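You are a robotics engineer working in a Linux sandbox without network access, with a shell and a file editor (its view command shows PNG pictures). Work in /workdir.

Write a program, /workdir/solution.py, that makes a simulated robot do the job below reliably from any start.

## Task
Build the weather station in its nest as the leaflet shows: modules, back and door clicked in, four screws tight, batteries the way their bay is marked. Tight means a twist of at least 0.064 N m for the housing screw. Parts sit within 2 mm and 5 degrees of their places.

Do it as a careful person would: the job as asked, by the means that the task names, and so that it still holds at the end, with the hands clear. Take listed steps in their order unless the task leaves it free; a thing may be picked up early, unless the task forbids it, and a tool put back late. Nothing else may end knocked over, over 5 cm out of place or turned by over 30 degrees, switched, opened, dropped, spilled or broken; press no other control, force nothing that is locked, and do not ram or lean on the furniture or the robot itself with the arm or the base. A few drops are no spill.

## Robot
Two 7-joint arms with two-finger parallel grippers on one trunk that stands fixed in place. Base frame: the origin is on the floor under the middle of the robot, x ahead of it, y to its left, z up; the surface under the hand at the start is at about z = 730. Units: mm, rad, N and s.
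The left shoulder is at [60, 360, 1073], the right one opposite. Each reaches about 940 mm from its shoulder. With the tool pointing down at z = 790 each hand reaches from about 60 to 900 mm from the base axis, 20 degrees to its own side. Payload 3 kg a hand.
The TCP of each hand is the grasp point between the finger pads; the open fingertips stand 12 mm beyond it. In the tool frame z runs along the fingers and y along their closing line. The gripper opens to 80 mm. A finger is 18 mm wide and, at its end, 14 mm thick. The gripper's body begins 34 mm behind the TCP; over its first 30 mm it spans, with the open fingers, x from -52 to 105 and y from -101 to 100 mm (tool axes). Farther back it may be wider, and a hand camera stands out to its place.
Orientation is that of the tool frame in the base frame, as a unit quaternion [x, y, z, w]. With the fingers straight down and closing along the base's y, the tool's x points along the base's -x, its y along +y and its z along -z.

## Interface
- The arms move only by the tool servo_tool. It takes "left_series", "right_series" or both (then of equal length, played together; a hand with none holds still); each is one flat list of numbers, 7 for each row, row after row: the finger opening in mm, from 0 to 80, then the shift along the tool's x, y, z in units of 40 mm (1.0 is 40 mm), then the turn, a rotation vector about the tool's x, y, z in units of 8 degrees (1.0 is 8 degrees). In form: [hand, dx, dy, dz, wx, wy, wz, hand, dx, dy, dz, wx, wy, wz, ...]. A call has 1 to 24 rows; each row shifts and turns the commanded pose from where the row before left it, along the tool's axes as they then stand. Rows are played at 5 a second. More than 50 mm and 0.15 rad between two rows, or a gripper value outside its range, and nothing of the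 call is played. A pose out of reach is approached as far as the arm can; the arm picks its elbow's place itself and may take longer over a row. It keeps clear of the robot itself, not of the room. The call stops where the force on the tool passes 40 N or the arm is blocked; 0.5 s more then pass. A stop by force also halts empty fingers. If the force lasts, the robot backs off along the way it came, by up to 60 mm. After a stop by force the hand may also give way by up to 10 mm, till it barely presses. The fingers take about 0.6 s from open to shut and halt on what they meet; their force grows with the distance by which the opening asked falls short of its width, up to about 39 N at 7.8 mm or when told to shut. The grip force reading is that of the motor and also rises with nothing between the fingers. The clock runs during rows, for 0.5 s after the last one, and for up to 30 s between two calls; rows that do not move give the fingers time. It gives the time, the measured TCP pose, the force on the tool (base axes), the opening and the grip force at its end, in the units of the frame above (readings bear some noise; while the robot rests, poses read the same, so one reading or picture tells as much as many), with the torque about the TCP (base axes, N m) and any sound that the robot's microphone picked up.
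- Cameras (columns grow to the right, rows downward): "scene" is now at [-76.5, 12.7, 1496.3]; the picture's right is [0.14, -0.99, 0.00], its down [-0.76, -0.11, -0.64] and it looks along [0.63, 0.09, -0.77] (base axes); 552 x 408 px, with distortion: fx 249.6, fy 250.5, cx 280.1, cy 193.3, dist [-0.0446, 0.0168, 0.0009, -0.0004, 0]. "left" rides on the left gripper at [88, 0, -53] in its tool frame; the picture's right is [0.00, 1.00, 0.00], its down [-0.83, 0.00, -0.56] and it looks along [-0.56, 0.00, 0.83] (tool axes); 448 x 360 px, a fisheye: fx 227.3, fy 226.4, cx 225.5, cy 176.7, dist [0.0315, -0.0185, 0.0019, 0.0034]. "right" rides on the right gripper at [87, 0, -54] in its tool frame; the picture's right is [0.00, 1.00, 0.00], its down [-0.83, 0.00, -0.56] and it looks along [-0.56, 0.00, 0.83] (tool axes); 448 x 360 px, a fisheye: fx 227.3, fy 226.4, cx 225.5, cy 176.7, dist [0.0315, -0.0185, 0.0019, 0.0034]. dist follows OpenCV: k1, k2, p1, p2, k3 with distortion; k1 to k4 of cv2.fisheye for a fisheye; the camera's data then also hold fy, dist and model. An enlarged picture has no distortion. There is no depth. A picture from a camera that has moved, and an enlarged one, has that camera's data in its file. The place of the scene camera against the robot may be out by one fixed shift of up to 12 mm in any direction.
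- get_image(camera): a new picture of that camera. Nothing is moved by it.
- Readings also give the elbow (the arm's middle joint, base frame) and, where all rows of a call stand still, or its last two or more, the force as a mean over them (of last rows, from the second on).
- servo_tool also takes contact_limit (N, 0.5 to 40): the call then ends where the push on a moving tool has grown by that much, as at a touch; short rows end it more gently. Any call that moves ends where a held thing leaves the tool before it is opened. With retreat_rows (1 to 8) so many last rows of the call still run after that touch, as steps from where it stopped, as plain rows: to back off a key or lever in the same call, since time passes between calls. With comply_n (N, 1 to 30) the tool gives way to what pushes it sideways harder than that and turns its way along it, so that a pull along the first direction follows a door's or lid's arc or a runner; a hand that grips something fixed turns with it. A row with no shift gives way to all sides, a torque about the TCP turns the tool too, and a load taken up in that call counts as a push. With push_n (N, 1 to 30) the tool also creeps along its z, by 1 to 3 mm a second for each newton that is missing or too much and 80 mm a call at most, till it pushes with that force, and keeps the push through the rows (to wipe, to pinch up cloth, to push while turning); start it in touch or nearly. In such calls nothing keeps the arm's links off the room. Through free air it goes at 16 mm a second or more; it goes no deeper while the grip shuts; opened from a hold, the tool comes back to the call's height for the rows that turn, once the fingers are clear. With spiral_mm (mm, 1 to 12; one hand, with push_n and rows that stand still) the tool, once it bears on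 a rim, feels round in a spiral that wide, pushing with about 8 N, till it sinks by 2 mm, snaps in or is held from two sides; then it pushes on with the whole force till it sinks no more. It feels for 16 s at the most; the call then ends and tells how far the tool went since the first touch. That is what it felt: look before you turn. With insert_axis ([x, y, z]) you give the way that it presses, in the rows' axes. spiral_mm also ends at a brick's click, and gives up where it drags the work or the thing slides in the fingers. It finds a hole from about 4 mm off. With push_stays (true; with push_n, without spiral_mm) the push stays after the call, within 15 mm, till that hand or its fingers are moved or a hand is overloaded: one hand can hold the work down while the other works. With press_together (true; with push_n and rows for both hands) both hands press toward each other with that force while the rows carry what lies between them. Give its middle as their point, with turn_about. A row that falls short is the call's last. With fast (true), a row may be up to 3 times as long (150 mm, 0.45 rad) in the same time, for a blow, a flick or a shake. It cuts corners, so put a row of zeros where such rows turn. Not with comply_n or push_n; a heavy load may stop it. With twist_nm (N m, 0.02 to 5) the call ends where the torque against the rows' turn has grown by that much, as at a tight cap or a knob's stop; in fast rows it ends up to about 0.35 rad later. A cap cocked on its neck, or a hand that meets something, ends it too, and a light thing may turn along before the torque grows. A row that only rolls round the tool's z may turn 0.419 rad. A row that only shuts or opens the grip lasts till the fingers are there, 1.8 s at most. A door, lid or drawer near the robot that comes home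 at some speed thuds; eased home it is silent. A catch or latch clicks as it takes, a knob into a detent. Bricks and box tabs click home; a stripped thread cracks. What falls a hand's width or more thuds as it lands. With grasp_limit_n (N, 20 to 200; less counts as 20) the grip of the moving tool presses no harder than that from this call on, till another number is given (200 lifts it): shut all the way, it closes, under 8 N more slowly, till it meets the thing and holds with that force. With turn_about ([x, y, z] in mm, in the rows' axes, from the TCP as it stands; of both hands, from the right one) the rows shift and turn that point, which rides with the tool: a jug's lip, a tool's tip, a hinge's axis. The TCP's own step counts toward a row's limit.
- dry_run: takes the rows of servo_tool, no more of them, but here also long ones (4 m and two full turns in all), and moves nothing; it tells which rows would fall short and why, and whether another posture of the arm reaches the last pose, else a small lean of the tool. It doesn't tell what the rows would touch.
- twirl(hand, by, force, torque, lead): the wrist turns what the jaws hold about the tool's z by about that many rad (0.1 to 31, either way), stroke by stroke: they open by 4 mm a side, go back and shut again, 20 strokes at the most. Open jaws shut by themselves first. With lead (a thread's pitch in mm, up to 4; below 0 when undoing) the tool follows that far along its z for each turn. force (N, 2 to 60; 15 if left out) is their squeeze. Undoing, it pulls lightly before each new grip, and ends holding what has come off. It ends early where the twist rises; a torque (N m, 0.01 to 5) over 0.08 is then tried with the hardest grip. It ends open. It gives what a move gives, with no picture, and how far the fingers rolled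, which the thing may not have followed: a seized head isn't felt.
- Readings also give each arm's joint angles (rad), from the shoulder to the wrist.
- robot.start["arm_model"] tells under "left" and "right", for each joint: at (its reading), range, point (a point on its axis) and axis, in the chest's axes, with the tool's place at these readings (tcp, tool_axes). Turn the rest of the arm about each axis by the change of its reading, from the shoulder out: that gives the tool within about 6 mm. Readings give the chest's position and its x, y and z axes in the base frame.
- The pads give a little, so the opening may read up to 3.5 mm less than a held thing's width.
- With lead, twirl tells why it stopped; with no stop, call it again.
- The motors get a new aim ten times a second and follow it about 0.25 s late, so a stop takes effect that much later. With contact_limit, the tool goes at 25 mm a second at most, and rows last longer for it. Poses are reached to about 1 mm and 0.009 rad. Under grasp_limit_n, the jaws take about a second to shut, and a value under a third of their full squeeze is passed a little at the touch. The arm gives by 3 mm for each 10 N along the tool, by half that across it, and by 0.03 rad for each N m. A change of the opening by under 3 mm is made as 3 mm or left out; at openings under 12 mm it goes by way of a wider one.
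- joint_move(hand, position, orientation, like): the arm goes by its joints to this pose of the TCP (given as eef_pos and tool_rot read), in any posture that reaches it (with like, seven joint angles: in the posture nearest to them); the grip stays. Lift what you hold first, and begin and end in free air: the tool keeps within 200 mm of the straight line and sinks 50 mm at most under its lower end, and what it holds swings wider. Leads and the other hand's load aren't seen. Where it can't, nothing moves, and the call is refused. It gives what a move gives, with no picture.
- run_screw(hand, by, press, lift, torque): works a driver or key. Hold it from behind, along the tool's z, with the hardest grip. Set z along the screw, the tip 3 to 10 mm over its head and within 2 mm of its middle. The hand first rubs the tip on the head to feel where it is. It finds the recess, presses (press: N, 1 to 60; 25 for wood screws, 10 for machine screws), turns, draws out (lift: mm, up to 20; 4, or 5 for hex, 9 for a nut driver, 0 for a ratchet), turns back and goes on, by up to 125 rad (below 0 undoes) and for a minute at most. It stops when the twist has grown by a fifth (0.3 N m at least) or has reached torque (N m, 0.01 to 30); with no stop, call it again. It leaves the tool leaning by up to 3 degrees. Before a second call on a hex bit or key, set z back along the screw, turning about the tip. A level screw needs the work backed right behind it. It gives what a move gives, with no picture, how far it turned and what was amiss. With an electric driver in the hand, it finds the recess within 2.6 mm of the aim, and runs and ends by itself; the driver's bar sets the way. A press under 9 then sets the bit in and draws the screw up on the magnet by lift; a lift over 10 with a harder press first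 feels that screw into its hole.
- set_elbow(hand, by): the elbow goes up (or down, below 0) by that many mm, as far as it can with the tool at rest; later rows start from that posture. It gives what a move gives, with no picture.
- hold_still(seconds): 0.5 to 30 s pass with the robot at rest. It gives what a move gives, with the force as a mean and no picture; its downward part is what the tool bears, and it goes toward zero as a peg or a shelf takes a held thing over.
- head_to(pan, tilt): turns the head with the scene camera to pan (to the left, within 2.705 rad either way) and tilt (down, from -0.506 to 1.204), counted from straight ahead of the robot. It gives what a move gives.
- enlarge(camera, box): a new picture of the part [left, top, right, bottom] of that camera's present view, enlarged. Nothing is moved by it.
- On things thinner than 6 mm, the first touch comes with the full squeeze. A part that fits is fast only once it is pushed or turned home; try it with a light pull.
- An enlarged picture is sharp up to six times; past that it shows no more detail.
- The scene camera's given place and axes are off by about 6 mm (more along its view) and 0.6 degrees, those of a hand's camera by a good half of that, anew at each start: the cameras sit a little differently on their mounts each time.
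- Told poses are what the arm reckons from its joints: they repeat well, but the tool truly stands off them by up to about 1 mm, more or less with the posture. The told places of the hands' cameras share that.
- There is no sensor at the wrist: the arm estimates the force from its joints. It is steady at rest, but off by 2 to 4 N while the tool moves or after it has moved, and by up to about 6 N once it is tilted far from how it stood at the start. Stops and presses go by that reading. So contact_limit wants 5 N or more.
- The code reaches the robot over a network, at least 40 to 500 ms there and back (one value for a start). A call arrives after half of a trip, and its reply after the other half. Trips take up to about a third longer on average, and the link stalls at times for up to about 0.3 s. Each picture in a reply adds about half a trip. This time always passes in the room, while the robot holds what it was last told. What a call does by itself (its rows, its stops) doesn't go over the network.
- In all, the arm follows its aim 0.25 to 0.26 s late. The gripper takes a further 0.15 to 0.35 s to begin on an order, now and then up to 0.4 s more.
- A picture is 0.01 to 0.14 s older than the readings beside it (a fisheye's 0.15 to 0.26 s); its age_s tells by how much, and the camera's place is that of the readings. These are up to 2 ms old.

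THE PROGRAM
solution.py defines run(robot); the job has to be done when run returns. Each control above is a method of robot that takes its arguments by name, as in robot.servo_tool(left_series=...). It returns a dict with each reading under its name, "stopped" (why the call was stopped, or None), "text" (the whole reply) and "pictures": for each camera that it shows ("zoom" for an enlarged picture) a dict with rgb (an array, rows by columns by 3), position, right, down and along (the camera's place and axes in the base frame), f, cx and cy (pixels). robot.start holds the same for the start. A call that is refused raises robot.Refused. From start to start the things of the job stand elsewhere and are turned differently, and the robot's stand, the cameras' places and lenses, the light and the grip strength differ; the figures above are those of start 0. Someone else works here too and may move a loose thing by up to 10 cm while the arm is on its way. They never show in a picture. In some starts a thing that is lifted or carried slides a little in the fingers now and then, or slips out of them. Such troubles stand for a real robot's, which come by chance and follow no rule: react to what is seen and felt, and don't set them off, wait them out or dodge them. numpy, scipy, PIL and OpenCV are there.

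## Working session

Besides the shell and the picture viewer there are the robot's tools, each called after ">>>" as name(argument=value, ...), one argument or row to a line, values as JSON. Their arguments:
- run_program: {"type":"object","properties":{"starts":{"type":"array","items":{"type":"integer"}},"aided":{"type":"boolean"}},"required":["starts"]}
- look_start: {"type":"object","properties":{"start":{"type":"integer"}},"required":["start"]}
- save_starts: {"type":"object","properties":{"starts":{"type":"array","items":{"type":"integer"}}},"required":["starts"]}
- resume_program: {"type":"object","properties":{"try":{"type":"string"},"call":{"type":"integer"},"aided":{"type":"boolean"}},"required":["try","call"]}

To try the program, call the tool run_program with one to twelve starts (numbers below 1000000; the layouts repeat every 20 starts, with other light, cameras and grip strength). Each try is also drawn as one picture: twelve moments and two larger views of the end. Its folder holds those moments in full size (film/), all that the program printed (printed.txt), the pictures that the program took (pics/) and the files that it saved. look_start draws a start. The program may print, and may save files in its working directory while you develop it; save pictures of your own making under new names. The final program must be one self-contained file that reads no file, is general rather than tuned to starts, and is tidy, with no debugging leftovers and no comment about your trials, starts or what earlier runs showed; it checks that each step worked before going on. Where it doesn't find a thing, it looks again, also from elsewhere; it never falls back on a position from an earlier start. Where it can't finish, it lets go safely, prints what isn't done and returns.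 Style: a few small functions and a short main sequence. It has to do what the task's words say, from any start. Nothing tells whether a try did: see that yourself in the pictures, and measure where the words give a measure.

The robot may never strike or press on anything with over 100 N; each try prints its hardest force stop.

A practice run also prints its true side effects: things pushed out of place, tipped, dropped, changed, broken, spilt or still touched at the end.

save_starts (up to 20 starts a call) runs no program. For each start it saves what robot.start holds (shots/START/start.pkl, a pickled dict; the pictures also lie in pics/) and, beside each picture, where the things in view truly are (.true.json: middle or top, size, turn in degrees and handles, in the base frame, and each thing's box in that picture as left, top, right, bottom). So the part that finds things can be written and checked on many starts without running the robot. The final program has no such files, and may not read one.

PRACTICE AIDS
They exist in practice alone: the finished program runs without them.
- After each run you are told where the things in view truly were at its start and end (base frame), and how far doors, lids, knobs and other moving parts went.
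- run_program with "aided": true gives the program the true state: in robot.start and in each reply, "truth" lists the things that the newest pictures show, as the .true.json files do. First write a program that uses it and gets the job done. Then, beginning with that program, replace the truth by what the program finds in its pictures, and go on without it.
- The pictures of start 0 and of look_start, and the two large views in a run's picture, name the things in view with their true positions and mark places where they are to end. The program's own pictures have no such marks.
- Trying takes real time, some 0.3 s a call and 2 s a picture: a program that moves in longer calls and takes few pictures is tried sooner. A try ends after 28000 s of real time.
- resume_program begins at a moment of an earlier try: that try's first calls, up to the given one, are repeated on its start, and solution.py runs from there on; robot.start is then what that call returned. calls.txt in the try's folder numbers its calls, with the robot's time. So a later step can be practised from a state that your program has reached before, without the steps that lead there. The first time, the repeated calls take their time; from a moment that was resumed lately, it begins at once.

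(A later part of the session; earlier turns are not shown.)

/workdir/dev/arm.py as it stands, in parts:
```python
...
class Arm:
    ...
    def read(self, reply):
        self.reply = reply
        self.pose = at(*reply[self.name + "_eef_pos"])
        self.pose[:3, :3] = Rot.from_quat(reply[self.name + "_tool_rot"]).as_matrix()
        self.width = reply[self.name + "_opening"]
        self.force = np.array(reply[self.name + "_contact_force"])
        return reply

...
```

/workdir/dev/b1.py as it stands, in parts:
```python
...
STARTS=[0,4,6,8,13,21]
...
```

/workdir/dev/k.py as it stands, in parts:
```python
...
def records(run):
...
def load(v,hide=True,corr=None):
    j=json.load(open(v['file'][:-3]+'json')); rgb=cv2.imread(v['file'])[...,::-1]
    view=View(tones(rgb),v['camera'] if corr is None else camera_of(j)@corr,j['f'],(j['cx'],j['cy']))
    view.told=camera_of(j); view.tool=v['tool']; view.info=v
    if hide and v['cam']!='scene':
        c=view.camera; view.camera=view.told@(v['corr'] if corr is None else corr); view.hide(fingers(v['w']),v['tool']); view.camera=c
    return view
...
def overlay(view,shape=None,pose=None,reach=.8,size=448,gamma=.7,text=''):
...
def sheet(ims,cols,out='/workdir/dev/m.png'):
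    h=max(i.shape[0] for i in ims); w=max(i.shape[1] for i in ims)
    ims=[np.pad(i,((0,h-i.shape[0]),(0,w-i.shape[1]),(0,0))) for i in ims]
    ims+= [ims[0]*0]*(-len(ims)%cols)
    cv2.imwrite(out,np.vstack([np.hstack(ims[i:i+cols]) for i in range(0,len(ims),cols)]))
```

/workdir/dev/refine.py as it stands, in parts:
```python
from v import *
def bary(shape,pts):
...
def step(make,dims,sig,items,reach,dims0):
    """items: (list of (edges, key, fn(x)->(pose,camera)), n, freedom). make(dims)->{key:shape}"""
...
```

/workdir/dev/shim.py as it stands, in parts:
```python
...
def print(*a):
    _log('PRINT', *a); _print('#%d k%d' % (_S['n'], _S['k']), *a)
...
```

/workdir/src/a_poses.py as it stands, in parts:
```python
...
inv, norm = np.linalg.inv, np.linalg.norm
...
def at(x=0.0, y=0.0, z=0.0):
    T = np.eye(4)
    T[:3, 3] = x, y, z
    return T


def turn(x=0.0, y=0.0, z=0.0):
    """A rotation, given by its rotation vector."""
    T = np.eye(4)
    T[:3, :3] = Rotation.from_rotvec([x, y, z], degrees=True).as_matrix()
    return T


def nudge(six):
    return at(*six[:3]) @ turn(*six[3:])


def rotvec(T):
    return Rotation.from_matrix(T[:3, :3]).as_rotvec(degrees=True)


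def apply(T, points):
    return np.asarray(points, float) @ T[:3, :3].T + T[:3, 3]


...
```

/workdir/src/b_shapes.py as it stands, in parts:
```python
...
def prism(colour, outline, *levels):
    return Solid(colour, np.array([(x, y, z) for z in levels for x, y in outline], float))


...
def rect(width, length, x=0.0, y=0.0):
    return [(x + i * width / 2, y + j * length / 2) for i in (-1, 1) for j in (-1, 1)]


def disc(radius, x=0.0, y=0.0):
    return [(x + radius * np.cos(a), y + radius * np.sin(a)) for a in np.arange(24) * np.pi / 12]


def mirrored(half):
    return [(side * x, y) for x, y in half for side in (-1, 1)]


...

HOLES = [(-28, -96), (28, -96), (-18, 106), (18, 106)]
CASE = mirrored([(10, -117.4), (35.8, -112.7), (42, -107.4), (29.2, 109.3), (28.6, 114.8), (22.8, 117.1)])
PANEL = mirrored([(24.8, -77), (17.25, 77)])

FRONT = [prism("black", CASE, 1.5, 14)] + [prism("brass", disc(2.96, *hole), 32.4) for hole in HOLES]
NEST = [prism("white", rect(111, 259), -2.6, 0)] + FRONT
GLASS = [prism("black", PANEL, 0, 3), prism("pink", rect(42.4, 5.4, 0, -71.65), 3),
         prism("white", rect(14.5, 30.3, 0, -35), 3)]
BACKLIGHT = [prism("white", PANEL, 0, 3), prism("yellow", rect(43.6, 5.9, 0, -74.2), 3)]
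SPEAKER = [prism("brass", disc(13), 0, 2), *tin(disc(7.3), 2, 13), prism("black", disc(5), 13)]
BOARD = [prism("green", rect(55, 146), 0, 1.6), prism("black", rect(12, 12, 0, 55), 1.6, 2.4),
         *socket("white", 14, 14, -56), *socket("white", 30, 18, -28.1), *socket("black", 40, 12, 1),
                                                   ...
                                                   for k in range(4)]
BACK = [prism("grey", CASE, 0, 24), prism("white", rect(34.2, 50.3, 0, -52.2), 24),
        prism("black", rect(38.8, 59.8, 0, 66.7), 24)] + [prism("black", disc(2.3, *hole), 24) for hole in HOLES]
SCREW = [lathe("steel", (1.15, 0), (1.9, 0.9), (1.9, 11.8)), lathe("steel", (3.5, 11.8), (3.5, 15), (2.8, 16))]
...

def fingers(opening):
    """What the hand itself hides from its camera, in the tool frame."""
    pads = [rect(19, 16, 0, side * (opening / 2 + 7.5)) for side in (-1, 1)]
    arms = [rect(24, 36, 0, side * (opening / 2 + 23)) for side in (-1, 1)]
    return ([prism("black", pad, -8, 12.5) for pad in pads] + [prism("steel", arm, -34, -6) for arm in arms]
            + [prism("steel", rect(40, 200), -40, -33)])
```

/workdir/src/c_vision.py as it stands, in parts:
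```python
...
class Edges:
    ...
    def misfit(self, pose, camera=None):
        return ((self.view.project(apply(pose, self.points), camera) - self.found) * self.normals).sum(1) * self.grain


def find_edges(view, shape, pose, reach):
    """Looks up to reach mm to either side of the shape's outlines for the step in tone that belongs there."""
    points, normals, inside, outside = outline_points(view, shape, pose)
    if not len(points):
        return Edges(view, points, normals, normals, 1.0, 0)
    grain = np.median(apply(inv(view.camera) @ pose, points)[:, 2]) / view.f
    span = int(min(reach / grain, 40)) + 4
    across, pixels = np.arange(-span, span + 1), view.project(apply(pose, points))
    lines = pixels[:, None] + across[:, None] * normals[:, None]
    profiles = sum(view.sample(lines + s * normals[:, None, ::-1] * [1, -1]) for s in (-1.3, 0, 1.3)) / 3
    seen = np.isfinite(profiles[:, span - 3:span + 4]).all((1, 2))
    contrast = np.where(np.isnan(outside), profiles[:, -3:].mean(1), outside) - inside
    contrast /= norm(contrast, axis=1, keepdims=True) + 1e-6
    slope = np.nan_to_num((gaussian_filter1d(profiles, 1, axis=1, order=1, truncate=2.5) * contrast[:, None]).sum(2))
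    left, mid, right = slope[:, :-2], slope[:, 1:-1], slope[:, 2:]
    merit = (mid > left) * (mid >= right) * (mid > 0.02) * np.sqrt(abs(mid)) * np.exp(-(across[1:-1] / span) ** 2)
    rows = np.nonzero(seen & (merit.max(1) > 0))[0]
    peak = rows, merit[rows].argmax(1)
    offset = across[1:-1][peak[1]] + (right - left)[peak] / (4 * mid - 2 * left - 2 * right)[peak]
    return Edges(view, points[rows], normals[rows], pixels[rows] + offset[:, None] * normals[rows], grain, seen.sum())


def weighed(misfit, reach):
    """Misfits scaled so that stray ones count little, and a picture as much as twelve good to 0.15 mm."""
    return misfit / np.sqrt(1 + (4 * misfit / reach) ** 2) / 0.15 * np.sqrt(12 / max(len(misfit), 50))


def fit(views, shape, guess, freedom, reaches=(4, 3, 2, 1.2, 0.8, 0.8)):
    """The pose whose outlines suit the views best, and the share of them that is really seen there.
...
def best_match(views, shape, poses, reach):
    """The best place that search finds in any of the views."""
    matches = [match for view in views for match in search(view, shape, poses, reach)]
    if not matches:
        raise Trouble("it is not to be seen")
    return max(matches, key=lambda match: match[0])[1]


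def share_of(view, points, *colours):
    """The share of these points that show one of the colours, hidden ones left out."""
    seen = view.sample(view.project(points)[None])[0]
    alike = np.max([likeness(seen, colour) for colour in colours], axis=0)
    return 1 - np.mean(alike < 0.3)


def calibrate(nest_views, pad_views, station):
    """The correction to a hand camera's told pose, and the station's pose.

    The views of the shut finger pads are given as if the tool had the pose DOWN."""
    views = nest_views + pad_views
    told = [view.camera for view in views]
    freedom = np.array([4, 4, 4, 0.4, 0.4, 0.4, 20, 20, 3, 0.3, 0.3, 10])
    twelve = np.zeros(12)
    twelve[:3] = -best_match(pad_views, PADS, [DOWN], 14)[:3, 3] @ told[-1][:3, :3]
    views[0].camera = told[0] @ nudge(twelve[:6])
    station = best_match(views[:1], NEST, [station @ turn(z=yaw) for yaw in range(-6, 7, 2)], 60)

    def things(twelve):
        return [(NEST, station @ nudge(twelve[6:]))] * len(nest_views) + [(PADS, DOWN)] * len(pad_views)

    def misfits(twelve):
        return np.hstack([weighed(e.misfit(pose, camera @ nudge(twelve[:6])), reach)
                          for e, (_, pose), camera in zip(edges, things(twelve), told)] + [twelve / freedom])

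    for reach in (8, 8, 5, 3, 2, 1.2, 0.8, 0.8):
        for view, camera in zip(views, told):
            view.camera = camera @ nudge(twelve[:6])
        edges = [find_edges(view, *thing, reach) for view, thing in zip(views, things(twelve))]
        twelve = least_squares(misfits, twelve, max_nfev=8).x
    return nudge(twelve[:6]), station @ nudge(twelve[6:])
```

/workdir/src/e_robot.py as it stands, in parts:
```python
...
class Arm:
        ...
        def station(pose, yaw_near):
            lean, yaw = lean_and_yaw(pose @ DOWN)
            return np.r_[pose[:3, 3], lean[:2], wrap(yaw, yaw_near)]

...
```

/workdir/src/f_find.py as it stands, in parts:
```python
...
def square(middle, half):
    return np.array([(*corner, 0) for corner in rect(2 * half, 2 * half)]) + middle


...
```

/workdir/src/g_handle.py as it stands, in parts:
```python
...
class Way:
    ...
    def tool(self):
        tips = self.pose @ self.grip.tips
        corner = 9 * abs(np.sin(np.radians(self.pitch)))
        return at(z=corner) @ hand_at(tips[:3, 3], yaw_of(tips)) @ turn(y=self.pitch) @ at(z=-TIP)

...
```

View /workdir/dev/m.png

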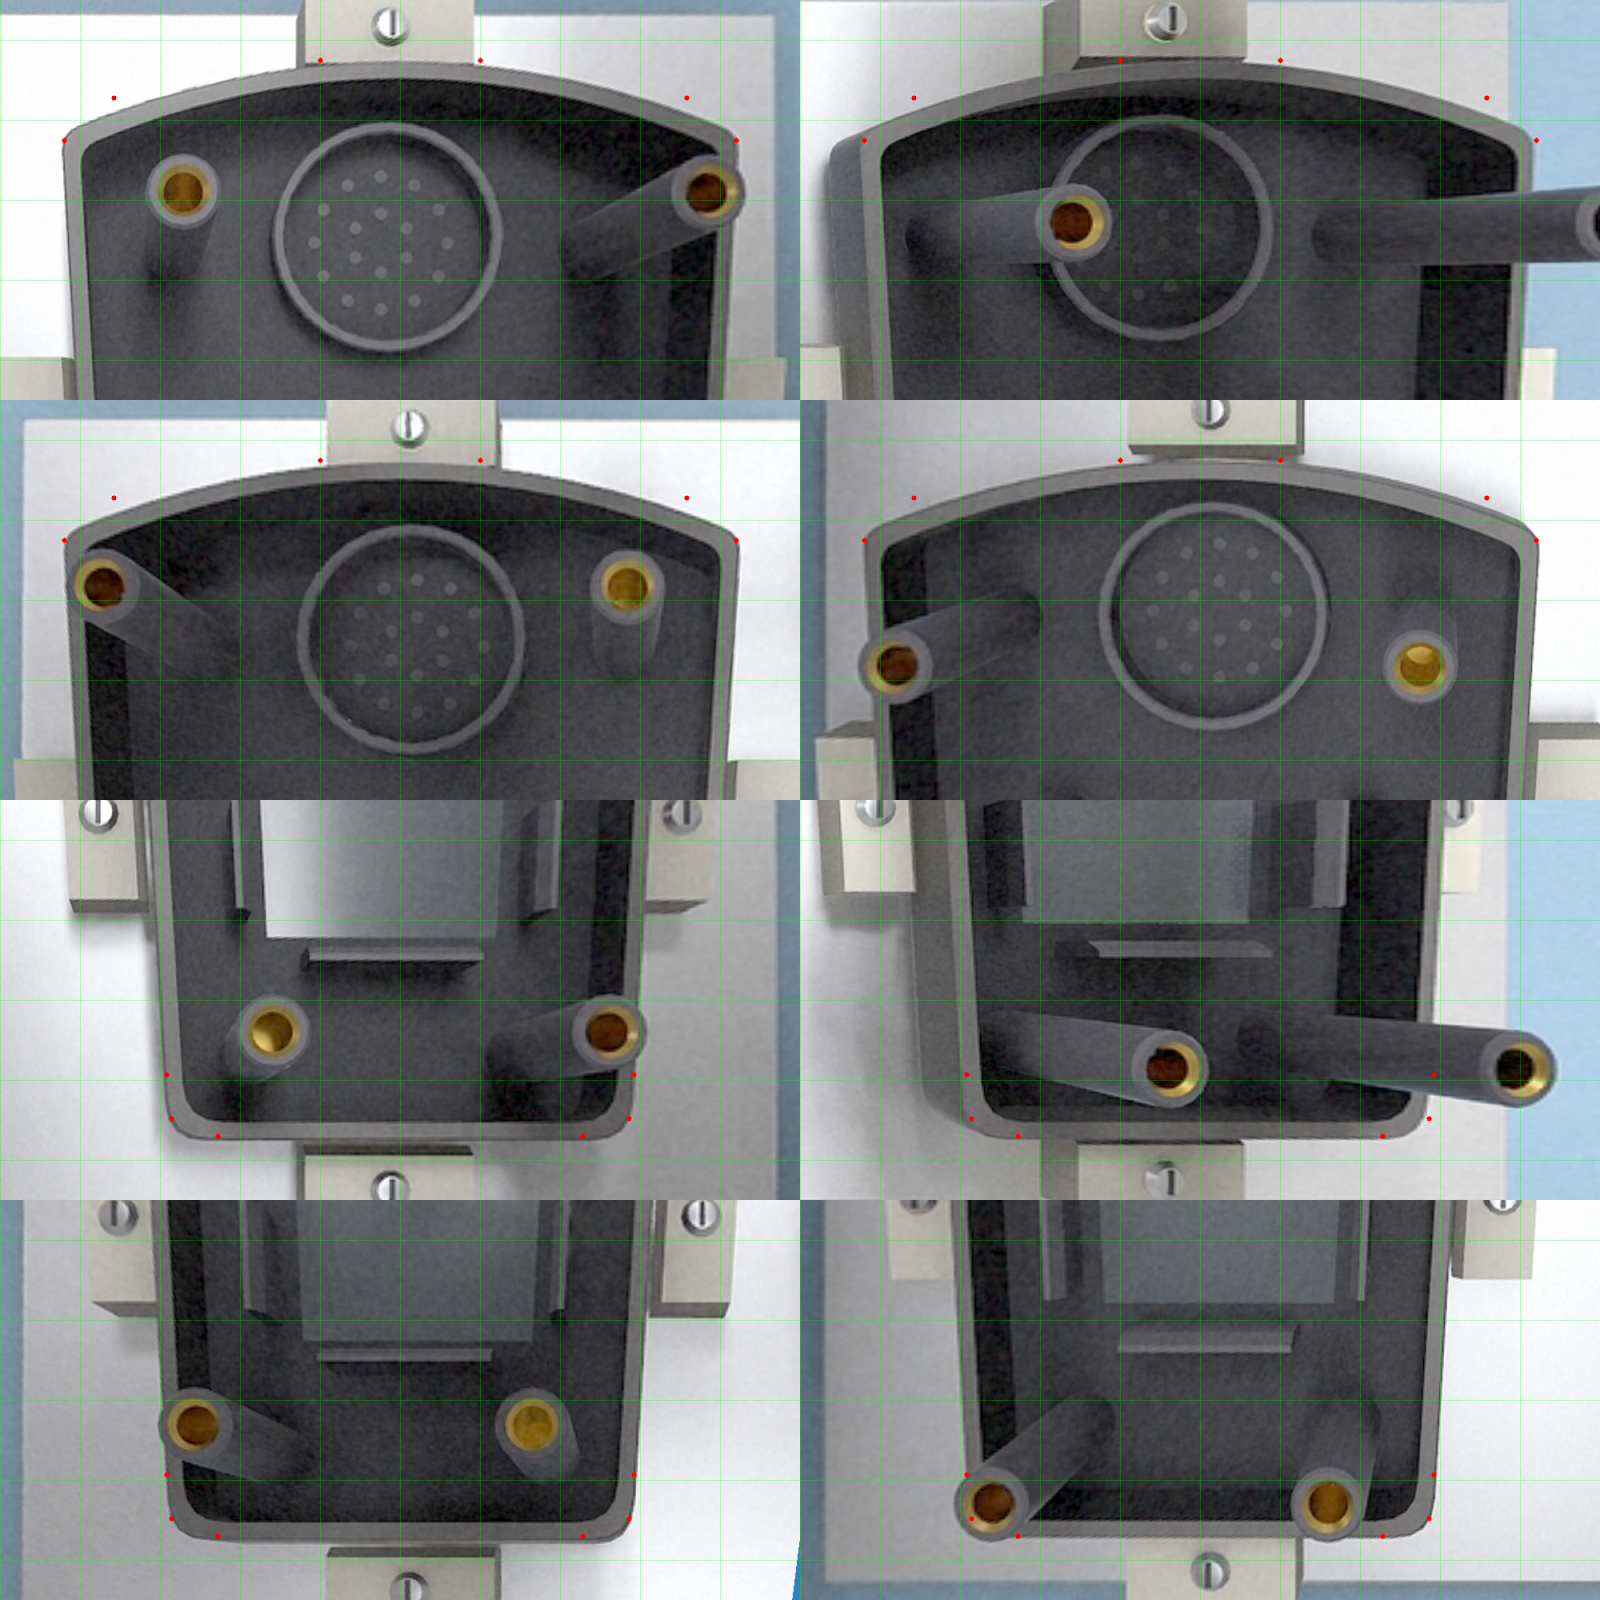

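```bash
cd /workdir/dev && sed -i 's/^from v import \*/from k import */' refine.py && cat > b3.py <<'E'
from refine import *
from b1 import STARTS
X=pickle.load(open('b1.pkl','rb'))
def make(d):
    case=mirrored([(6,d['a0']),(17,d['a1']),(29,d['a2']),(40.5,d['a3']),(d['s0'],-106.5),(d['s1'],112),(d['c'],116),(23,d['e'])])
    holes=[(s*d['hx0'],d['hy0']) for s in (-1,1)]+[(s*d['hx1'],d['hy1']) for s in (-1,1)]
    panel=mirrored([(d['p0'],-d['pl']),(d['p1'],d['pl'])])
    return dict(FRONT=[prism('black',case,d['zb'],d['zt'])]+[prism('brass',disc(d['r'],*h),d['zi']) for h in holes],
      PLATE=[prism('white',rect(d['nw'],d['nl']),d['n0'],d['n1'])],
      BACKLIGHT=[prism("white",panel,0,3),prism("yellow",rect(d['yw'],d['yl'],0,d['yy']),3)],
      GLASS=[prism("black",panel,0,3),prism("pink",rect(d['gw'],d['gl'],0,d['gy']),3),prism("white",rect(d['fw'],d['fl'],0,d['fy']),3)],
      BACK=[prism("grey",case,0,d['bt']),prism("white",rect(d['lw'],d['ll'],0,d['ly']),d['bz']),prism("black",rect(d['bw'],d['bl'],0,d['by']),d['bz'])]+[prism("black",disc(d['br'],*h),d['bz']) for h in holes],
      BOARD=BOARD)
D0=dict(a0=-117.3,a1=-116,a2=-113.2,a3=-109,s0=42,s1=29.1,c=27.2,e=117.5,hx0=28,hy0=-96,hx1=18,hy1=106,zb=1.5,zt=14,zi=32,r=2.96,
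  p0=24.8,p1=17.25,pl=77,yw=43.6,yl=5.9,yy=-74.2,gw=42.4,gl=5.4,gy=-71.65,fw=14.5,fl=30.3,fy=-35,bt=24,bz=24,lw=34.2,ll=50.3,ly=-52.2,bw=38.8,bl=59.8,by=66.7,br=2.3,nw=111,nl=259,n0=-2,n1=1)
sets=[]
for s in STARTS:
    R=records(f'045_start{s}')
    for r in R:
        if r['who']=='cal':
            cam=r['views'][0]['cam']; x=X[s,cam]; dz=r['more'][1]-758.3
            corr=nudge(x[:6]); st=r['guess']@nudge(x[6:]); h=745+dz-st[2,3]
            v=load(r['views'][1]); corr=at(*(v.told[:3,:3].T@(0,0,h)))@corr; st=at(z=h)@st
            S=dict(s=s,cam=cam,corr=corr,dz=dz,things=[['FRONT',st,[load(v,corr=corr) for v in r['views'][1:13]]]],r=r); sets.append(S)
        if r['who']=='part':
            V=[load(v,corr=S['corr']) for v in r['views']]; sh=make(D0)[r['name']]; g=at(z=S['dz'])@r['guess']
            p,q=fit(V,sh,g,np.array([3,3,.01,.01,.01,2]))
            print(s,S['cam'],r['name'],(p-g)[:3,3],rotvec(p),round(q,2))
            if q>.4: S['things'].append([r['name'],p,V])
D=dict(D0)
def solve(S,reach):
    sh=make(D); n=len(S['things']); obs=[]
    for k,(name,p,V) in enumerate(S['things']):
        for v in V:
            v.camera=v.told@S['corr']
            fn=lambda x,k=k,p=p,v=v:(p@nudge(x[6+6*k:12+6*k]),v.told@S['corr']@nudge(x[:6]))
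            obs.append((find_edges(v,sh[name],p,reach),name,fn))
    fr=[4,4,4,.4,.4,.4]+[3,3,.15,.08,.08,1]*n
    x0=np.zeros(6+6*n)
    for k,(name,p,V) in enumerate(S['things']): x0[8+6*k]=p[2,3]-S['dz']-dict(FRONT=745,BACK=738).get(name,746); x0[9+6*k:11+6*k]=rotvec(p)[:2]
    x=least_squares(lambda x:np.hstack([weighed(e.misfit(*fn(x)),reach) for e,_,fn in obs]+[(x+x0)/fr]),np.zeros(6+6*n),max_nfev=6).x
    S['corr']=S['corr']@nudge(x[:6])
    for k,t in enumerate(S['things']): t[1]=t[1]@nudge(x[6+6*k:12+6*k])
    obs=[(e,name,(lambda y,fn=fn,c=S['corr'],k=k:0)) for e,name,fn in obs] and [(e,name,(lambda y,k=k,v=e.view:(S['things'][k][1]@nudge(y[6+6*k:12+6*k]),v.told@S['corr']@nudge(y[:6])))) for (e,name,_),k in zip(obs,[k for k,t in enumerate(S['things']) for _ in t[2]])]
    return obs,fr
for reach in (2,1.2,1,.8,.8):
    items=[solve(S,reach) for S in sets]
    D,sd,m=step(make,D,{},items,reach,D0); print(reach,round(m,3),{k:round(float(v),2) for k,v in D.items()},flush=True)
print({k:round(float(v),2) for k,v in sd.items()})
for S in sets: print(S['s'],S['cam'],S['corr'][:3,3],rotvec(S['corr']),(S['things'][0][1]-S['r']['guess'])[:3,3],rotvec(S['things'][0][1]),[round(t[1][2,3]-S['dz'],2) for t in S['things']])
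pickle.dump((D,{(S['s'],S['cam']):(S['corr'],[(t[0],t[1]) for t in S['things']]) for S in sets}),open('b3.pkl','wb'))
E
time python3 b3.py
```

```text
0 left GLASS [ 0.37 -0.43 -0.  ] [ 0.   -0.   -0.03] 0.89
0 left BACKLIGHT [ 0.33 -0.12  0.  ] [ 0.    0.   -0.03] 0.92
0 left BACK [ 0.29 -0.35 -0.  ] [ 0.    0.   -0.17] 0.56
0 right BOARD [-1.28  1.04 -0.  ] [-0.    0.    0.06] 0.89
4 left GLASS [ 0.1   0.24 -0.  ] [ 0.   -0.   -0.08] 0.85
4 left BACKLIGHT [ 0.05 -0.06  0.  ] [-0.    0.   -0.08] 0.93
4 left BACK [ 0.07  0.12 -0.  ] [-0.   -0.    0.03] 0.45
4 right BOARD [ 0.5   0.27 -0.  ] [-0.    0.    0.12] 0.85
6 left GLASS [-0.71  0.1   0.  ] [0.   0.   0.19] 0.79
6 left BACKLIGHT [-0.68  0.58  0.  ] [-0.    0.    0.15] 0.73
6 left BACK [-0.72  0.21 -0.  ] [ 0.   -0.    0.04] 0.48
6 right BOARD [ 0.31  0.22 -0.  ] [-0.   -0.   -0.14] 0.79
8 left GLASS [ 0.01 -0.05 -0.  ] [ 0.   -0.    0.01] 0.79
8 left BACKLIGHT [-0.01  0.1   0.  ] [ 0.    0.   -0.01] 0.92
8 left BACK [-0.09  0.4  -0.  ] [-0.   -0.   -0.08] 0.47
8 right BOARD [-0.09  0.17 -0.  ] [0.   0.   0.02] 0.9
13 left GLASS [-0.48  0.43  0.  ] [0.   0.   0.26] 0.9
13 left BACKLIGHT [-0.34  0.73  0.  ] [ 0.    0.   -0.01] 0.9
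13 left BACK [-0.36  1.08 -0.  ] [ 0.   -0.    0.07] 0.52
13 right BOARD [ 0.03  0.08 -0.  ] [-0.    0.    0.03] 0.86
21 left GLASS [-0.07 -0.35 -0.  ] [ 0.   -0.    0.14] 0.84
21 left BACKLIGHT [-0.33 -0.45  0.  ] [-0.  0.  0.] 0.97
21 left BACK [-0.32 -0.05 -0.  ] [-0.    0.   -0.28] 0.62
21 right BOARD [-0.47  0.81 -0.  ] [-0.    0.    0.28] 0.84
2 0.148 {'a0': -117.57, 'a1': -116.18, 'a2': -113.46, 'a3': -109.36, 's0': 42.19, 's1': 29.23, 'c': 27.55, 'e': 117.4, 'hx0': 27.91, 'hy0': -96.12, 'hx1': 17.97, 'hy1': 105.83, 'zb': 1.87, 'zt': 13.68, 'zi': 31.94, 'r': 2.99, 'p0': 24.87, 'p1': 17.34, 'pl': 76.88, 'yw': 43.8, 'yl': 6.05, 'yy': -74.22, 'gw': 42.28, 'gl': 5.23, 'gy': -71.61, 'fw': 14.17, 'fl': 30.16, 'fy': -35.01, 'bt': 23.03, 'bz': 24.14, 'lw': 34.18, 'll': 50.24, 'ly': -52.08, 'bw': 38.95, 'bl': 59.99, 'by': 66.79, 'br': 2.24, 'nw': 111.0, 'nl': 259.0, 'n0': -2.0, 'n1': 1.0}
1.2 0.111 {'a0': -117.61, 'a1': -116.24, 'a2': -113.52, 'a3': -109.45, 's0': 42.24, 's1': 29.26, 'c': 27.72, 'e': 117.34, 'hx0': 27.87, 'hy0': -96.16, 'hx1': 17.97, 'hy1': 105.79, 'zb': 1.96, 'zt': 13.62, 'zi': 31.93, 'r': 2.96, 'p0': 24.87, 'p1': 17.36, 'pl': 76.84, 'yw': 43.81, 'yl': 6.1, 'yy': -74.19, 'gw': 42.26, 'gl': 5.2, 'gy': -71.6, 'fw': 14.14, 'fl': 30.13, 'fy': -35.02, 'bt': 22.65, 'bz': 24.09, 'lw': 34.15, 'll': 50.21, 'ly': -52.03, 'bw': 38.97, 'bl': 59.91, 'by': 66.83, 'br': 2.26, 'nw': 111.0, 'nl': 259.0, 'n0': -2.0, 'n1': 1.0}
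1 0.095 {'a0': -117.63, 'a1': -116.28, 'a2': -113.57, 'a3': -109.51, 's0': 42.26, 's1': 29.27, 'c': 27.81, 'e': 117.29, 'hx0': 27.87, 'hy0': -96.18, 'hx1': 17.97, 'hy1': 105.76, 'zb': 2.0, 'zt': 13.61, 'zi': 31.92, 'r': 2.94, 'p0': 24.87, 'p1': 17.37, 'pl': 76.82, 'yw': 43.81, 'yl': 6.12, 'yy': -74.17, 'gw': 42.25, 'gl': 5.19, 'gy': -71.58, 'fw': 14.13, 'fl': 30.11, 'fy': -35.03, 'bt': 22.44, 'bz': 24.01, 'lw': 34.14, 'll': 50.2, 'ly': -52.01, 'bw': 38.97, 'bl': 59.87, 'by': 66.83, 'br': 2.27, 'nw': 111.0, 'nl': 259.0, 'n0': -2.0, 'n1': 1.0}
0.8 0.089 {'a0': -117.64, 'a1': -116.3, 'a2': -113.59, 'a3': -109.53, 's0': 42.27, 's1': 29.28, 'c': 27.87, 'e': 117.26, 'hx0': 27.89, 'hy0': -96.19, 'hx1': 17.98, 'hy1': 105.76, 'zb': 2.03, 'zt': 13.62, 'zi': 31.93, 'r': 2.92, 'p0': 24.88, 'p1': 17.38, 'pl': 76.81, 'yw': 43.82, 'yl': 6.12, 'yy': -74.17, 'gw': 42.25, 'gl': 5.2, 'gy': -71.57, 'fw': 14.13, 'fl': 30.1, 'fy': -35.03, 'bt': 22.31, 'bz': 23.95, 'lw': 34.14, 'll': 50.2, 'ly': -52.0, 'bw': 38.96, 'bl': 59.85, 'by': 66.83, 'br': 2.28, 'nw': 111.0, 'nl': 259.0, 'n0': -2.0, 'n1': 1.0}
0.8 0.087 {'a0': -117.64, 'a1': -116.31, 'a2': -113.6, 'a3': -109.54, 's0': 42.28, 's1': 29.28, 'c': 27.92, 'e': 117.25, 'hx0': 27.91, 'hy0': -96.2, 'hx1': 17.98, 'hy1': 105.75, 'zb': 2.05, 'zt': 13.64, 'zi': 31.93, 'r': 2.9, 'p0': 24.87, 'p1': 17.38, 'pl': 76.8, 'yw': 43.82, 'yl': 6.12, 'yy': -74.17, 'gw': 42.24, 'gl': 5.2, 'gy': -71.56, 'fw': 14.13, 'fl': 30.1, 'fy': -35.03, 'bt': 22.22, 'bz': 23.89, 'lw': 34.13, 'll': 50.2, 'ly': -52.0, 'bw': 38.96, 'bl': 59.84, 'by': 66.82, 'br': 2.28, 'nw': 111.0, 'nl': 259.0, 'n0': -2.0, 'n1': 1.0}
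{'a0': 0.08, 'a1': 0.08, 'a2': 0.08, 'a3': 0.08, 's0': 0.02, 's1': 0.02, 'c': 0.08, 'e': 0.07, 'hx0': 0.05, 'hy0': 0.08, 'hx1': 0.04, 'hy1': 0.08, 'zb': 0.09, 'zt': 0.08, 'zi': 0.08, 'r': 0.02, 'p0': 0.02, 'p1': 0.02, 'pl': 0.04, 'yw': 0.19, 'yl': 0.09, 'yy': 0.08, 'gw': 0.24, 'gl': 0.11, 'gy': 0.07, 'fw': 0.07, 'fl': 0.14, 'fy': 0.08, 'bt': 0.11, 'bz': 0.13, 'lw': 0.11, 'll': 0.9, 'ly': 0.46, 'bw': 0.07, 'bl': 0.19, 'by': 0.13, 'br': 0.05, 'nw': 1.0, 'nl': 1.0, 'n0': 1.0, 'n1': 1.0}
0 left [2.68 5.79 5.05] [0.57 0.09 0.21] [ 0.12 -0.2   0.23] [ 0.05  0.04 -0.05] [np.float64(745.13), np.float64(745.98), np.float64(746.03), np.float64(737.86)]
0 right [ 2.13  1.12 -2.95] [ 0.43 -0.01 -0.2 ] [-1.48  1.21 -1.  ] [-0.07  0.03  0.01] [np.float64(745.0), np.float64(746.0)]
4 left [2.03 2.43 5.26] [-0.09 -0.32 -0.07] [-0.13 -0.    0.44] [-0.01  0.02  0.06] [np.float64(745.24), np.float64(745.92), np.float64(745.97), np.float64(737.86)]
4 right [-2.49 -2.19  9.62] [0.4  0.25 0.17] [0.52 0.63 0.02] [-0.    0.    0.04] [np.float64(745.12), np.float64(745.89)]
6 left [-1.61 -0.83  2.9 ] [-0.5   0.35 -0.24] [-0.35  0.74 -0.39] [0.   0.03 0.12] [np.float64(745.01), np.float64(746.09), np.float64(746.16), np.float64(737.74)]
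6 right [-1.07 -0.46  9.  ] [0.37 0.46 0.14] [0.18 0.23 0.11] [-0.04 -0.04 -0.04] [np.float64(745.11), np.float64(745.89)]
8 left [-0.97 -0.33 -2.84] [ 0.03 -0.02  0.06] [-0.1   0.26  0.25] [0.03 0.   0.02] [np.float64(745.05), np.float64(746.04), np.float64(746.25), np.float64(737.67)]
8 right [ 0.24 -0.5   1.57] [-0.05  0.11 -0.27] [-0.24  0.34  0.08] [ 0.01 -0.03 -0.  ] [np.float64(745.08), np.float64(745.92)]
13 left [1.95 0.11 0.71] [-0.12 -0.11  0.04] [ 0.05  0.92 -0.11] [-0.06  0.03  0.09] [np.float64(745.09), np.float64(745.96), np.float64(746.09), np.float64(737.86)]
13 right [ 0.03 -0.49 -1.11] [-0.2  -0.16 -0.03] [ 0.13  0.41 -0.09] [-0.02 -0.02 -0.03] [np.float64(745.11), np.float64(745.89)]
21 left [0.15 2.16 0.49] [-0.18  0.34 -0.11] [-0.42 -0.19 -0.08] [-0.02  0.   -0.02] [np.float64(745.12), np.float64(745.82), np.float64(746.17), np.float64(737.89)]
21 right [-0.41  0.26 10.44] [-0.12 -0.08 -0.3 ] [-0.88  0.93  0.23] [0.06 0.02 0.09] [np.float64(745.13), np.float64(745.87)]
real	1m35.565s
user	2m4.209s
sys	0m1.090s
```

```bash
cd /workdir/dev && python3 - <<'E'
from k import *
np.set_printoptions(precision=3)
r=records('045_start0')[1]
for v in r['views']:
    V=load(v); M=inv(V.tool)@V.told
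    print(M[:3,3],rotvec(M),Rotation.from_matrix(V.tool[:3,:3]).as_quat()*1000)
E
```

```text
[ 87.199   0.674 -52.9  ] [-26.798 -26.771  87.113] [  -1. 1000.    0.    0.]
[ 87.5     0.075 -52.9  ] [-26.796 -26.75   87.148] [  -1. 1000.    0.    0.]
[ 87.202  -0.203 -52.7  ] [-26.798 -26.616  87.053] [  4.    999.992  -1.      0.   ]
[ 87.195  -0.431 -52.874] [-26.803 -26.65   87.171] [ -1.    999.999  -1.      1.   ]
[ 87.319  -0.132 -52.777] [-26.892 -26.718  87.113] [ -1.    999.995  -1.     -3.   ]
[ 87.799   0.348 -52.704] [-26.784 -26.783  87.079] [706.103 708.103   2.     -2.   ]
[ 86.953  -0.067 -52.546] [-26.752 -26.788  87.065] [709.6   704.602   0.      1.999]
[ 86.925   0.025 -52.823] [-26.755 -26.828  87.114] [707.106 707.106  -1.      0.   ]
[ 87.325   0.375 -52.929] [-26.689 -26.779  87.052] [707.105 707.105   2.     -1.   ]
[ 87.697  -0.332 -52.879] [-26.776 -26.881  87.041] [999.993   2.     -1.      3.   ]
[ 87.699   0.339 -52.901] [-26.864 -26.916  87.101] [999.996   2.      0.     -2.   ]
[ 87.796  -0.033 -52.876] [-26.814 -26.884  87.11 ] [999.995  -3.     -1.     -1.   ]
[ 87.3    -0.506 -52.899] [-26.831 -26.894  86.993] [1000.    0.    0.   -1.]
[ 86.995  -0.19  -52.774] [-26.786 -26.644  87.071] [  1.    999.995  -3.      1.   ]
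[ 87.289   0.161 -52.95 ] [-26.735 -26.684  87.163] [ -2.    999.994   2.      2.   ]
```

```bash
cd /workdir && python3 - <<'E'
import re
p='src/b_shapes.py'; s=open(p).read()
a=s.index('HOLES = '); b=s.index('SPEAKER = ')
s=s[:a]+'''HOLES = [(-28, -96), (28, -96), (-18, 106), (18, 106)]
CASE = mirrored([(6, -117.4), (17, -116.1), (29, -113.4), (40.5, -109.3), (42.3, -106.3), (29.3, 112.2),
                 (27.9, 116.2), (23, 117.5)])
PANEL = mirrored([(24.9, -76.8), (17.4, 76.8)])

FRONT = [prism("black", CASE, 2, 13.6)] + [prism("brass", disc(2.93, *hole), 32) for hole in HOLES]
NEST = [prism("white", rect(111, 259), -2.6, 0)] + FRONT
GLASS = [prism("black", PANEL, 0, 3), prism("pink", rect(42.2, 5.2, 0, -71.6), 3),
         prism("white", rect(14.1, 30.1, 0, -35), 3)]
BACKLIGHT = [prism("white", PANEL, 0, 3), prism("yellow", rect(43.8, 6.1, 0, -74.2), 3)]
'''+s[b:]
s=s.replace('''BACK = [prism("grey", CASE, 0, 24), prism("white", rect(34.2, 50.3, 0, -52.2), 24),
        prism("black", rect(38.8, 59.8, 0, 66.7), 24)]''','''BACK = [prism("grey", CASE, 0, 22.2), prism("white", rect(34.1, 50.2, 0, -51.9), 24),
        prism("black", rect(39, 59.8, 0, 67), 24)]''')
a=s.index('PADS = '); b=s.index('\n\ndef fingers')
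s=s[:a]+s[b:]
open(p,'w').write(s)
p='src/c_vision.py'; s=open(p).read()
a=s.index('def calibrate')
s=s[:a]+'''def calibrate(views, station):
    """The correction to a hand camera's told pose, and the station's pose, from views all round the station."""
    told = [view.camera for view in views]
    freedom = np.array([5, 5, 5, 0.4, 0.4, 0.4, 20, 20, 0.01, 0.1, 0.1, 10])
    twelve = np.zeros(12)

    def misfits(twelve):
        return np.hstack([weighed(e.misfit(station @ nudge(twelve[6:]), camera @ nudge(twelve[:6])), reach)
                          for e, camera in zip(edges, told)] + [twelve / freedom])

    stages = list(itertools.product(range(1, len(views) + 1, 2), (12, 6)))
    for count, reach in stages + [(len(views), reach) for reach in (3, 2, 1.2, 0.8)]:
        for view, camera in zip(views, told):
            view.camera = camera @ nudge(twelve[:6])
        edges = [find_edges(view, FRONT, station @ nudge(twelve[6:]), reach) for view in views[:count]]
        twelve = least_squares(misfits, twelve, max_nfev=8).x
    return nudge(twelve[:6]), station @ nudge(twelve[6:])
'''
s=s.replace('span = int(min(reach / grain, 40)) + 4','span = int(reach / grain) + 4')
s=s.replace('''"""The share of these points that show one of the colours, hidden ones left out."""''','''"""The share of these points that show one of the colours, or are hidden."""''')
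open(p,'w').write(s)
E
cd dev && cat > b4.py <<'E'
from k import *
import time
D,REF=pickle.load(open('b3.pkl','rb')); rng=np.random.default_rng(0)
sub=eval(sys.argv[1]); pert=float(sys.argv[2]); E=[]
for s in [0,4,6,8,13,21]:
    for r in records(f'045_start{s}'):
        if r['who']!='cal': continue
        cam=r['views'][0]['cam']; dz=r['more'][1]-758.3
        V=[load(r['views'][i],corr=np.eye(4)) for i in sub]; P=nudge(rng.normal(size=6)*pert*np.array([1,1,1.5,.1,.1,.1]))
        ref=REF[s,cam][0]
        if pert: P=ref@P
        for v in V: v.camera=v.camera@P
        t=time.time()
        st=best_match(V[:1],NEST,[at(15,-12,dz)@r['guess']@turn(z=y+1) for y in range(-6,7,2)],60); st0=st
        c,st=calibrate(V,st); e=inv(ref)@P@c
        M=inv(V[0].tool)@V[0].told; e=M@e@inv(M)
        E.append(np.r_[apply(e,(0,0,40))-(0,0,40),rotvec(e)])
        print(s,cam,(inv(ref)@P)[:3,3],'init',(st0-r['guess'])[:2,3],'err',E[-1],(st-REF[s,cam][1][0][1])[:3,3],'%.1fs'%(time.time()-t))
print(np.sqrt(np.mean(np.square(E),0)))
E
python3 b4.py "range(13)" 0; python3 b4.py "range(13)" 4;  python3 b4.py "[0,1,4,5,8,9,12]" 4
```

```text
0 left [-2.7  -5.83 -4.99] init [-4.36 -5.55] err [-3.4  -8.38 -2.51 -0.11 -0.42 -0.51] [ 5.29 -7.05 -0.13] 1.8s
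0 right [-2.13 -1.11  2.96] init [2.1 0.9] err [ 2.59 -0.75 -4.86 -0.36 -0.55 -0.15] [0.03 0.19 0.  ] 2.0s
4 left [-2.05 -2.43 -5.26] init [-4.36  0.9 ] err [ 2.59 -0.28 -5.35 -0.41 -0.58  0.02] [-0.09 -0.45 -0.24] 2.1s
4 right [ 2.53  2.12 -9.62] init [2.1 0.9] err [ 2.23 -0.24 -3.86 -0.17 -0.39 -0.08] [-0.08  0.79 -0.12] 2.3s
6 left [ 1.63  0.86 -2.88] init [-4.36  0.9 ] err [ 3.17  0.77 -3.99 -0.09 -0.84  0.24] [-0.34  1.5  -0.01] 2.2s
6 right [ 1.14  0.4  -9.  ] init [2.1 0.9] err [ 2.14  0.25 -4.03 -0.22 -0.45 -0.03] [-0.09  0.89 -0.11] 2.2s
8 left [0.98 0.33 2.83] init [2.1 0.9] err [ 3.68  0.93 -5.79  0.56 -0.91 -0.17] [ 0.66 -0.91 -0.05] 1.9s
8 right [-0.24  0.5  -1.57] init [2.1 0.9] err [ 2.26  0.28 -3.95 -0.18 -0.23 -0.08] [-0.25  0.95 -0.08] 2.2s
13 left [-1.95 -0.11 -0.71] init [2.1 0.9] err [ 1.89 -1.01 -2.96  0.06 -0.39  0.09] [-0.21 -0.04 -0.09] 2.2s
13 right [-0.03  0.48  1.11] init [2.1 0.9] err [ 2.23  0.32 -4.98 -0.28 -0.25 -0.01] [-0.4   1.06 -0.11] 2.0s
21 left [-0.14 -2.16 -0.5 ] init [-4.36  0.9 ] err [ 1.99 -1.17 -3.09 -0.15 -0.41  0.1 ] [-0.2   0.03 -0.12] 2.3s
21 right [  0.39  -0.24 -10.44] init [-4.36  0.9 ] err [ 1.96  0.04 -4.74 -0.18 -0.31  0.01] [-0.06  0.72 -0.13] 2.2s
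[2.58 2.5  4.29 0.27 0.52 0.18]
0 left [ 0.5  -0.53  3.84] init [ 2.1  -5.55] err [-3.77 -8.24 -3.91  0.23 -1.1   0.08] [ 6.61 -7.7  -0.13] 1.8s
0 right [ 5.22  3.79 -4.22] init [2.1  7.36] err [ 2.59 -0.71 -4.85 -0.33 -0.55 -0.13] [0.03 0.17 0.  ] 1.9s
4 left [-9.3  -0.88 -7.48] init [  2.1 -12. ] err [ 2.6  -0.2  -5.3  -0.3  -0.59  0.03] [-0.09 -0.44 -0.24] 2.1s
4 right [ 1.65  4.17 -0.77] init [2.1 0.9] err [-3.35  8.01 -3.48 -0.04 -1.2  -0.09] [ 5.87  8.97 -0.12] 2.0s
6 left [ 3.61  0.38 -4.46] init [2.1  7.36] err [ 3.19  0.74 -4.02 -0.14 -0.85  0.23] [-0.35  1.5  -0.01] 2.3s
6 right [-4.04 -0.84 -0.96] init [2.1 0.9] err [ 2.13  0.24 -4.05 -0.26 -0.44 -0.03] [-0.1   0.92 -0.11] 2.2s
8 left [-2.62 -0.52  4.7 ] init [ 2.1  -5.55] err [-6.94  0.87 -5.49  0.02 -1.08 -0.28] [12.22  1.5  -0.05] 1.8s
8 right [5.38 3.13 1.59] init [ 8.55 13.81] err [ 2.26  0.3  -3.98 -0.23 -0.23 -0.07] [-0.25  0.99 -0.08] 2.1s
13 left [7.21 5.26 2.14] init [8.55 7.36] err [ 1.45  0.4  -2.89 -0.02 -0.62 -0.25] [ 0.68  0.7  -0.09] 2.0s
13 right [-5.15  1.58  2.58] init [ 2.1  -5.55] err [-4.77 -7.23 -2.85 -0.27 -0.46 -0.16] [ 6.89 -6.18 -0.11] 2.0s
21 left [-1.75 -4.68 10.44] init [-4.36 -5.55] err [ 0.61 -1.03 -1.65  0.21 -0.83 -0.06] [ 0.28 -1.09 -0.12] 2.0s
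21 right [6.33 5.28 3.8 ] init [8.55 7.36] err [ 1.98  0.05 -4.74 -0.15 -0.33  0.01] [-0.06  0.71 -0.13] 2.0s
[3.37 3.95 4.07 0.21 0.75 0.15]
0 left [ 0.5  -0.53  3.84] init [ 2.1  -5.55] err [ 2.17  0.54 -3.87  0.37 -0.29 -0.28] [-0.27  0.17 -0.13] 0.9s
0 right [ 5.22  3.79 -4.22] init [2.1  7.36] err [ 2.63  1.79 -4.41  0.04 -0.5  -0.14] [-0.28  1.39  0.  ] 0.7s
4 left [-9.3  -0.88 -7.48] init [  2.1 -12. ] err [  5.39  -8.05 -17.99  -0.13  -0.97  -0.57] [  5.13 -15.52  -0.24] 0.6s
4 right [ 1.65  4.17 -0.77] init [2.1 0.9] err [ 2.13  1.14 -4.45 -0.09 -0.27 -0.15] [-0.25  1.34 -0.12] 0.7s
6 left [ 3.61  0.38 -4.46] init [2.1  7.36] err [ 1.99  1.55 -6.54  0.15 -0.27 -0.07] [-0.15  0.72 -0.01] 0.8s
6 right [-4.04 -0.84 -0.96] init [2.1 0.9] err [ 2.2   0.64 -3.53 -0.23 -0.58  0.09] [ 0.1   1.48 -0.11] 0.7s
8 left [-2.62 -0.52  4.7 ] init [ 2.1  -5.55] err [ 3.34  1.19 -3.89  0.34 -0.66 -0.56] [ 1.41  0.11 -0.05] 0.6s
8 right [5.38 3.13 1.59] init [ 8.55 13.81] err [-4.42  5.4  -6.94 -0.82 -0.75  1.16] [ 8.29  6.82 -0.08] 0.6s
13 left [7.21 5.26 2.14] init [8.55 7.36] err [ 1.43  1.08 -3.33 -0.04 -0.45 -0.38] [ 0.44  1.46 -0.09] 0.8s
13 right [-5.15  1.58  2.58] init [ 2.1  -5.55] err [ 2.41  0.91 -3.92 -0.06 -0.47  0.08] [ 0.06  1.6  -0.11] 0.7s
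21 left [-1.75 -4.68 10.44] init [-4.36 -5.55] err [ 2.23  1.08 -5.36  0.15 -0.35 -0.22] [-0.29  0.65 -0.12] 0.9s
21 right [6.33 5.28 3.8 ] init [8.55 7.36] err [-1.23 -0.71 -7.9  -0.84 -2.12  2.58] [ 9.    2.13 -0.13] 0.7s
[2.87 2.98 7.15 0.38 0.81 0.87]
```

```bash
cd /workdir/dev && cat > b5.py <<'E'
from k import *
D,REF=pickle.load(open('b3.pkl','rb'))
r=[r for r in records('045_start13') if r['who']=='cal'][1]
V=[load(v,corr=np.eye(4)) for v in r['views'][:13]]
st=best_match(V[:1],NEST,[at(15,-12,0)@r['guess']@turn(z=y+1) for y in range(-6,7,2)],60)
c,st=calibrate(V,st); print(c[:3,3],rotvec(c),st[:3,3],REF[13,'right'][0][:3,3])
sheet([overlay(v,FRONT,st,3,360) for v in V[:12]],4)
E
python3 b5.py
```

```text
[-0.18  0.02 -6.59] [-0.44  0.11  0.14] [567.73 126.54 745.  ] [ 0.03 -0.49 -1.11]
```

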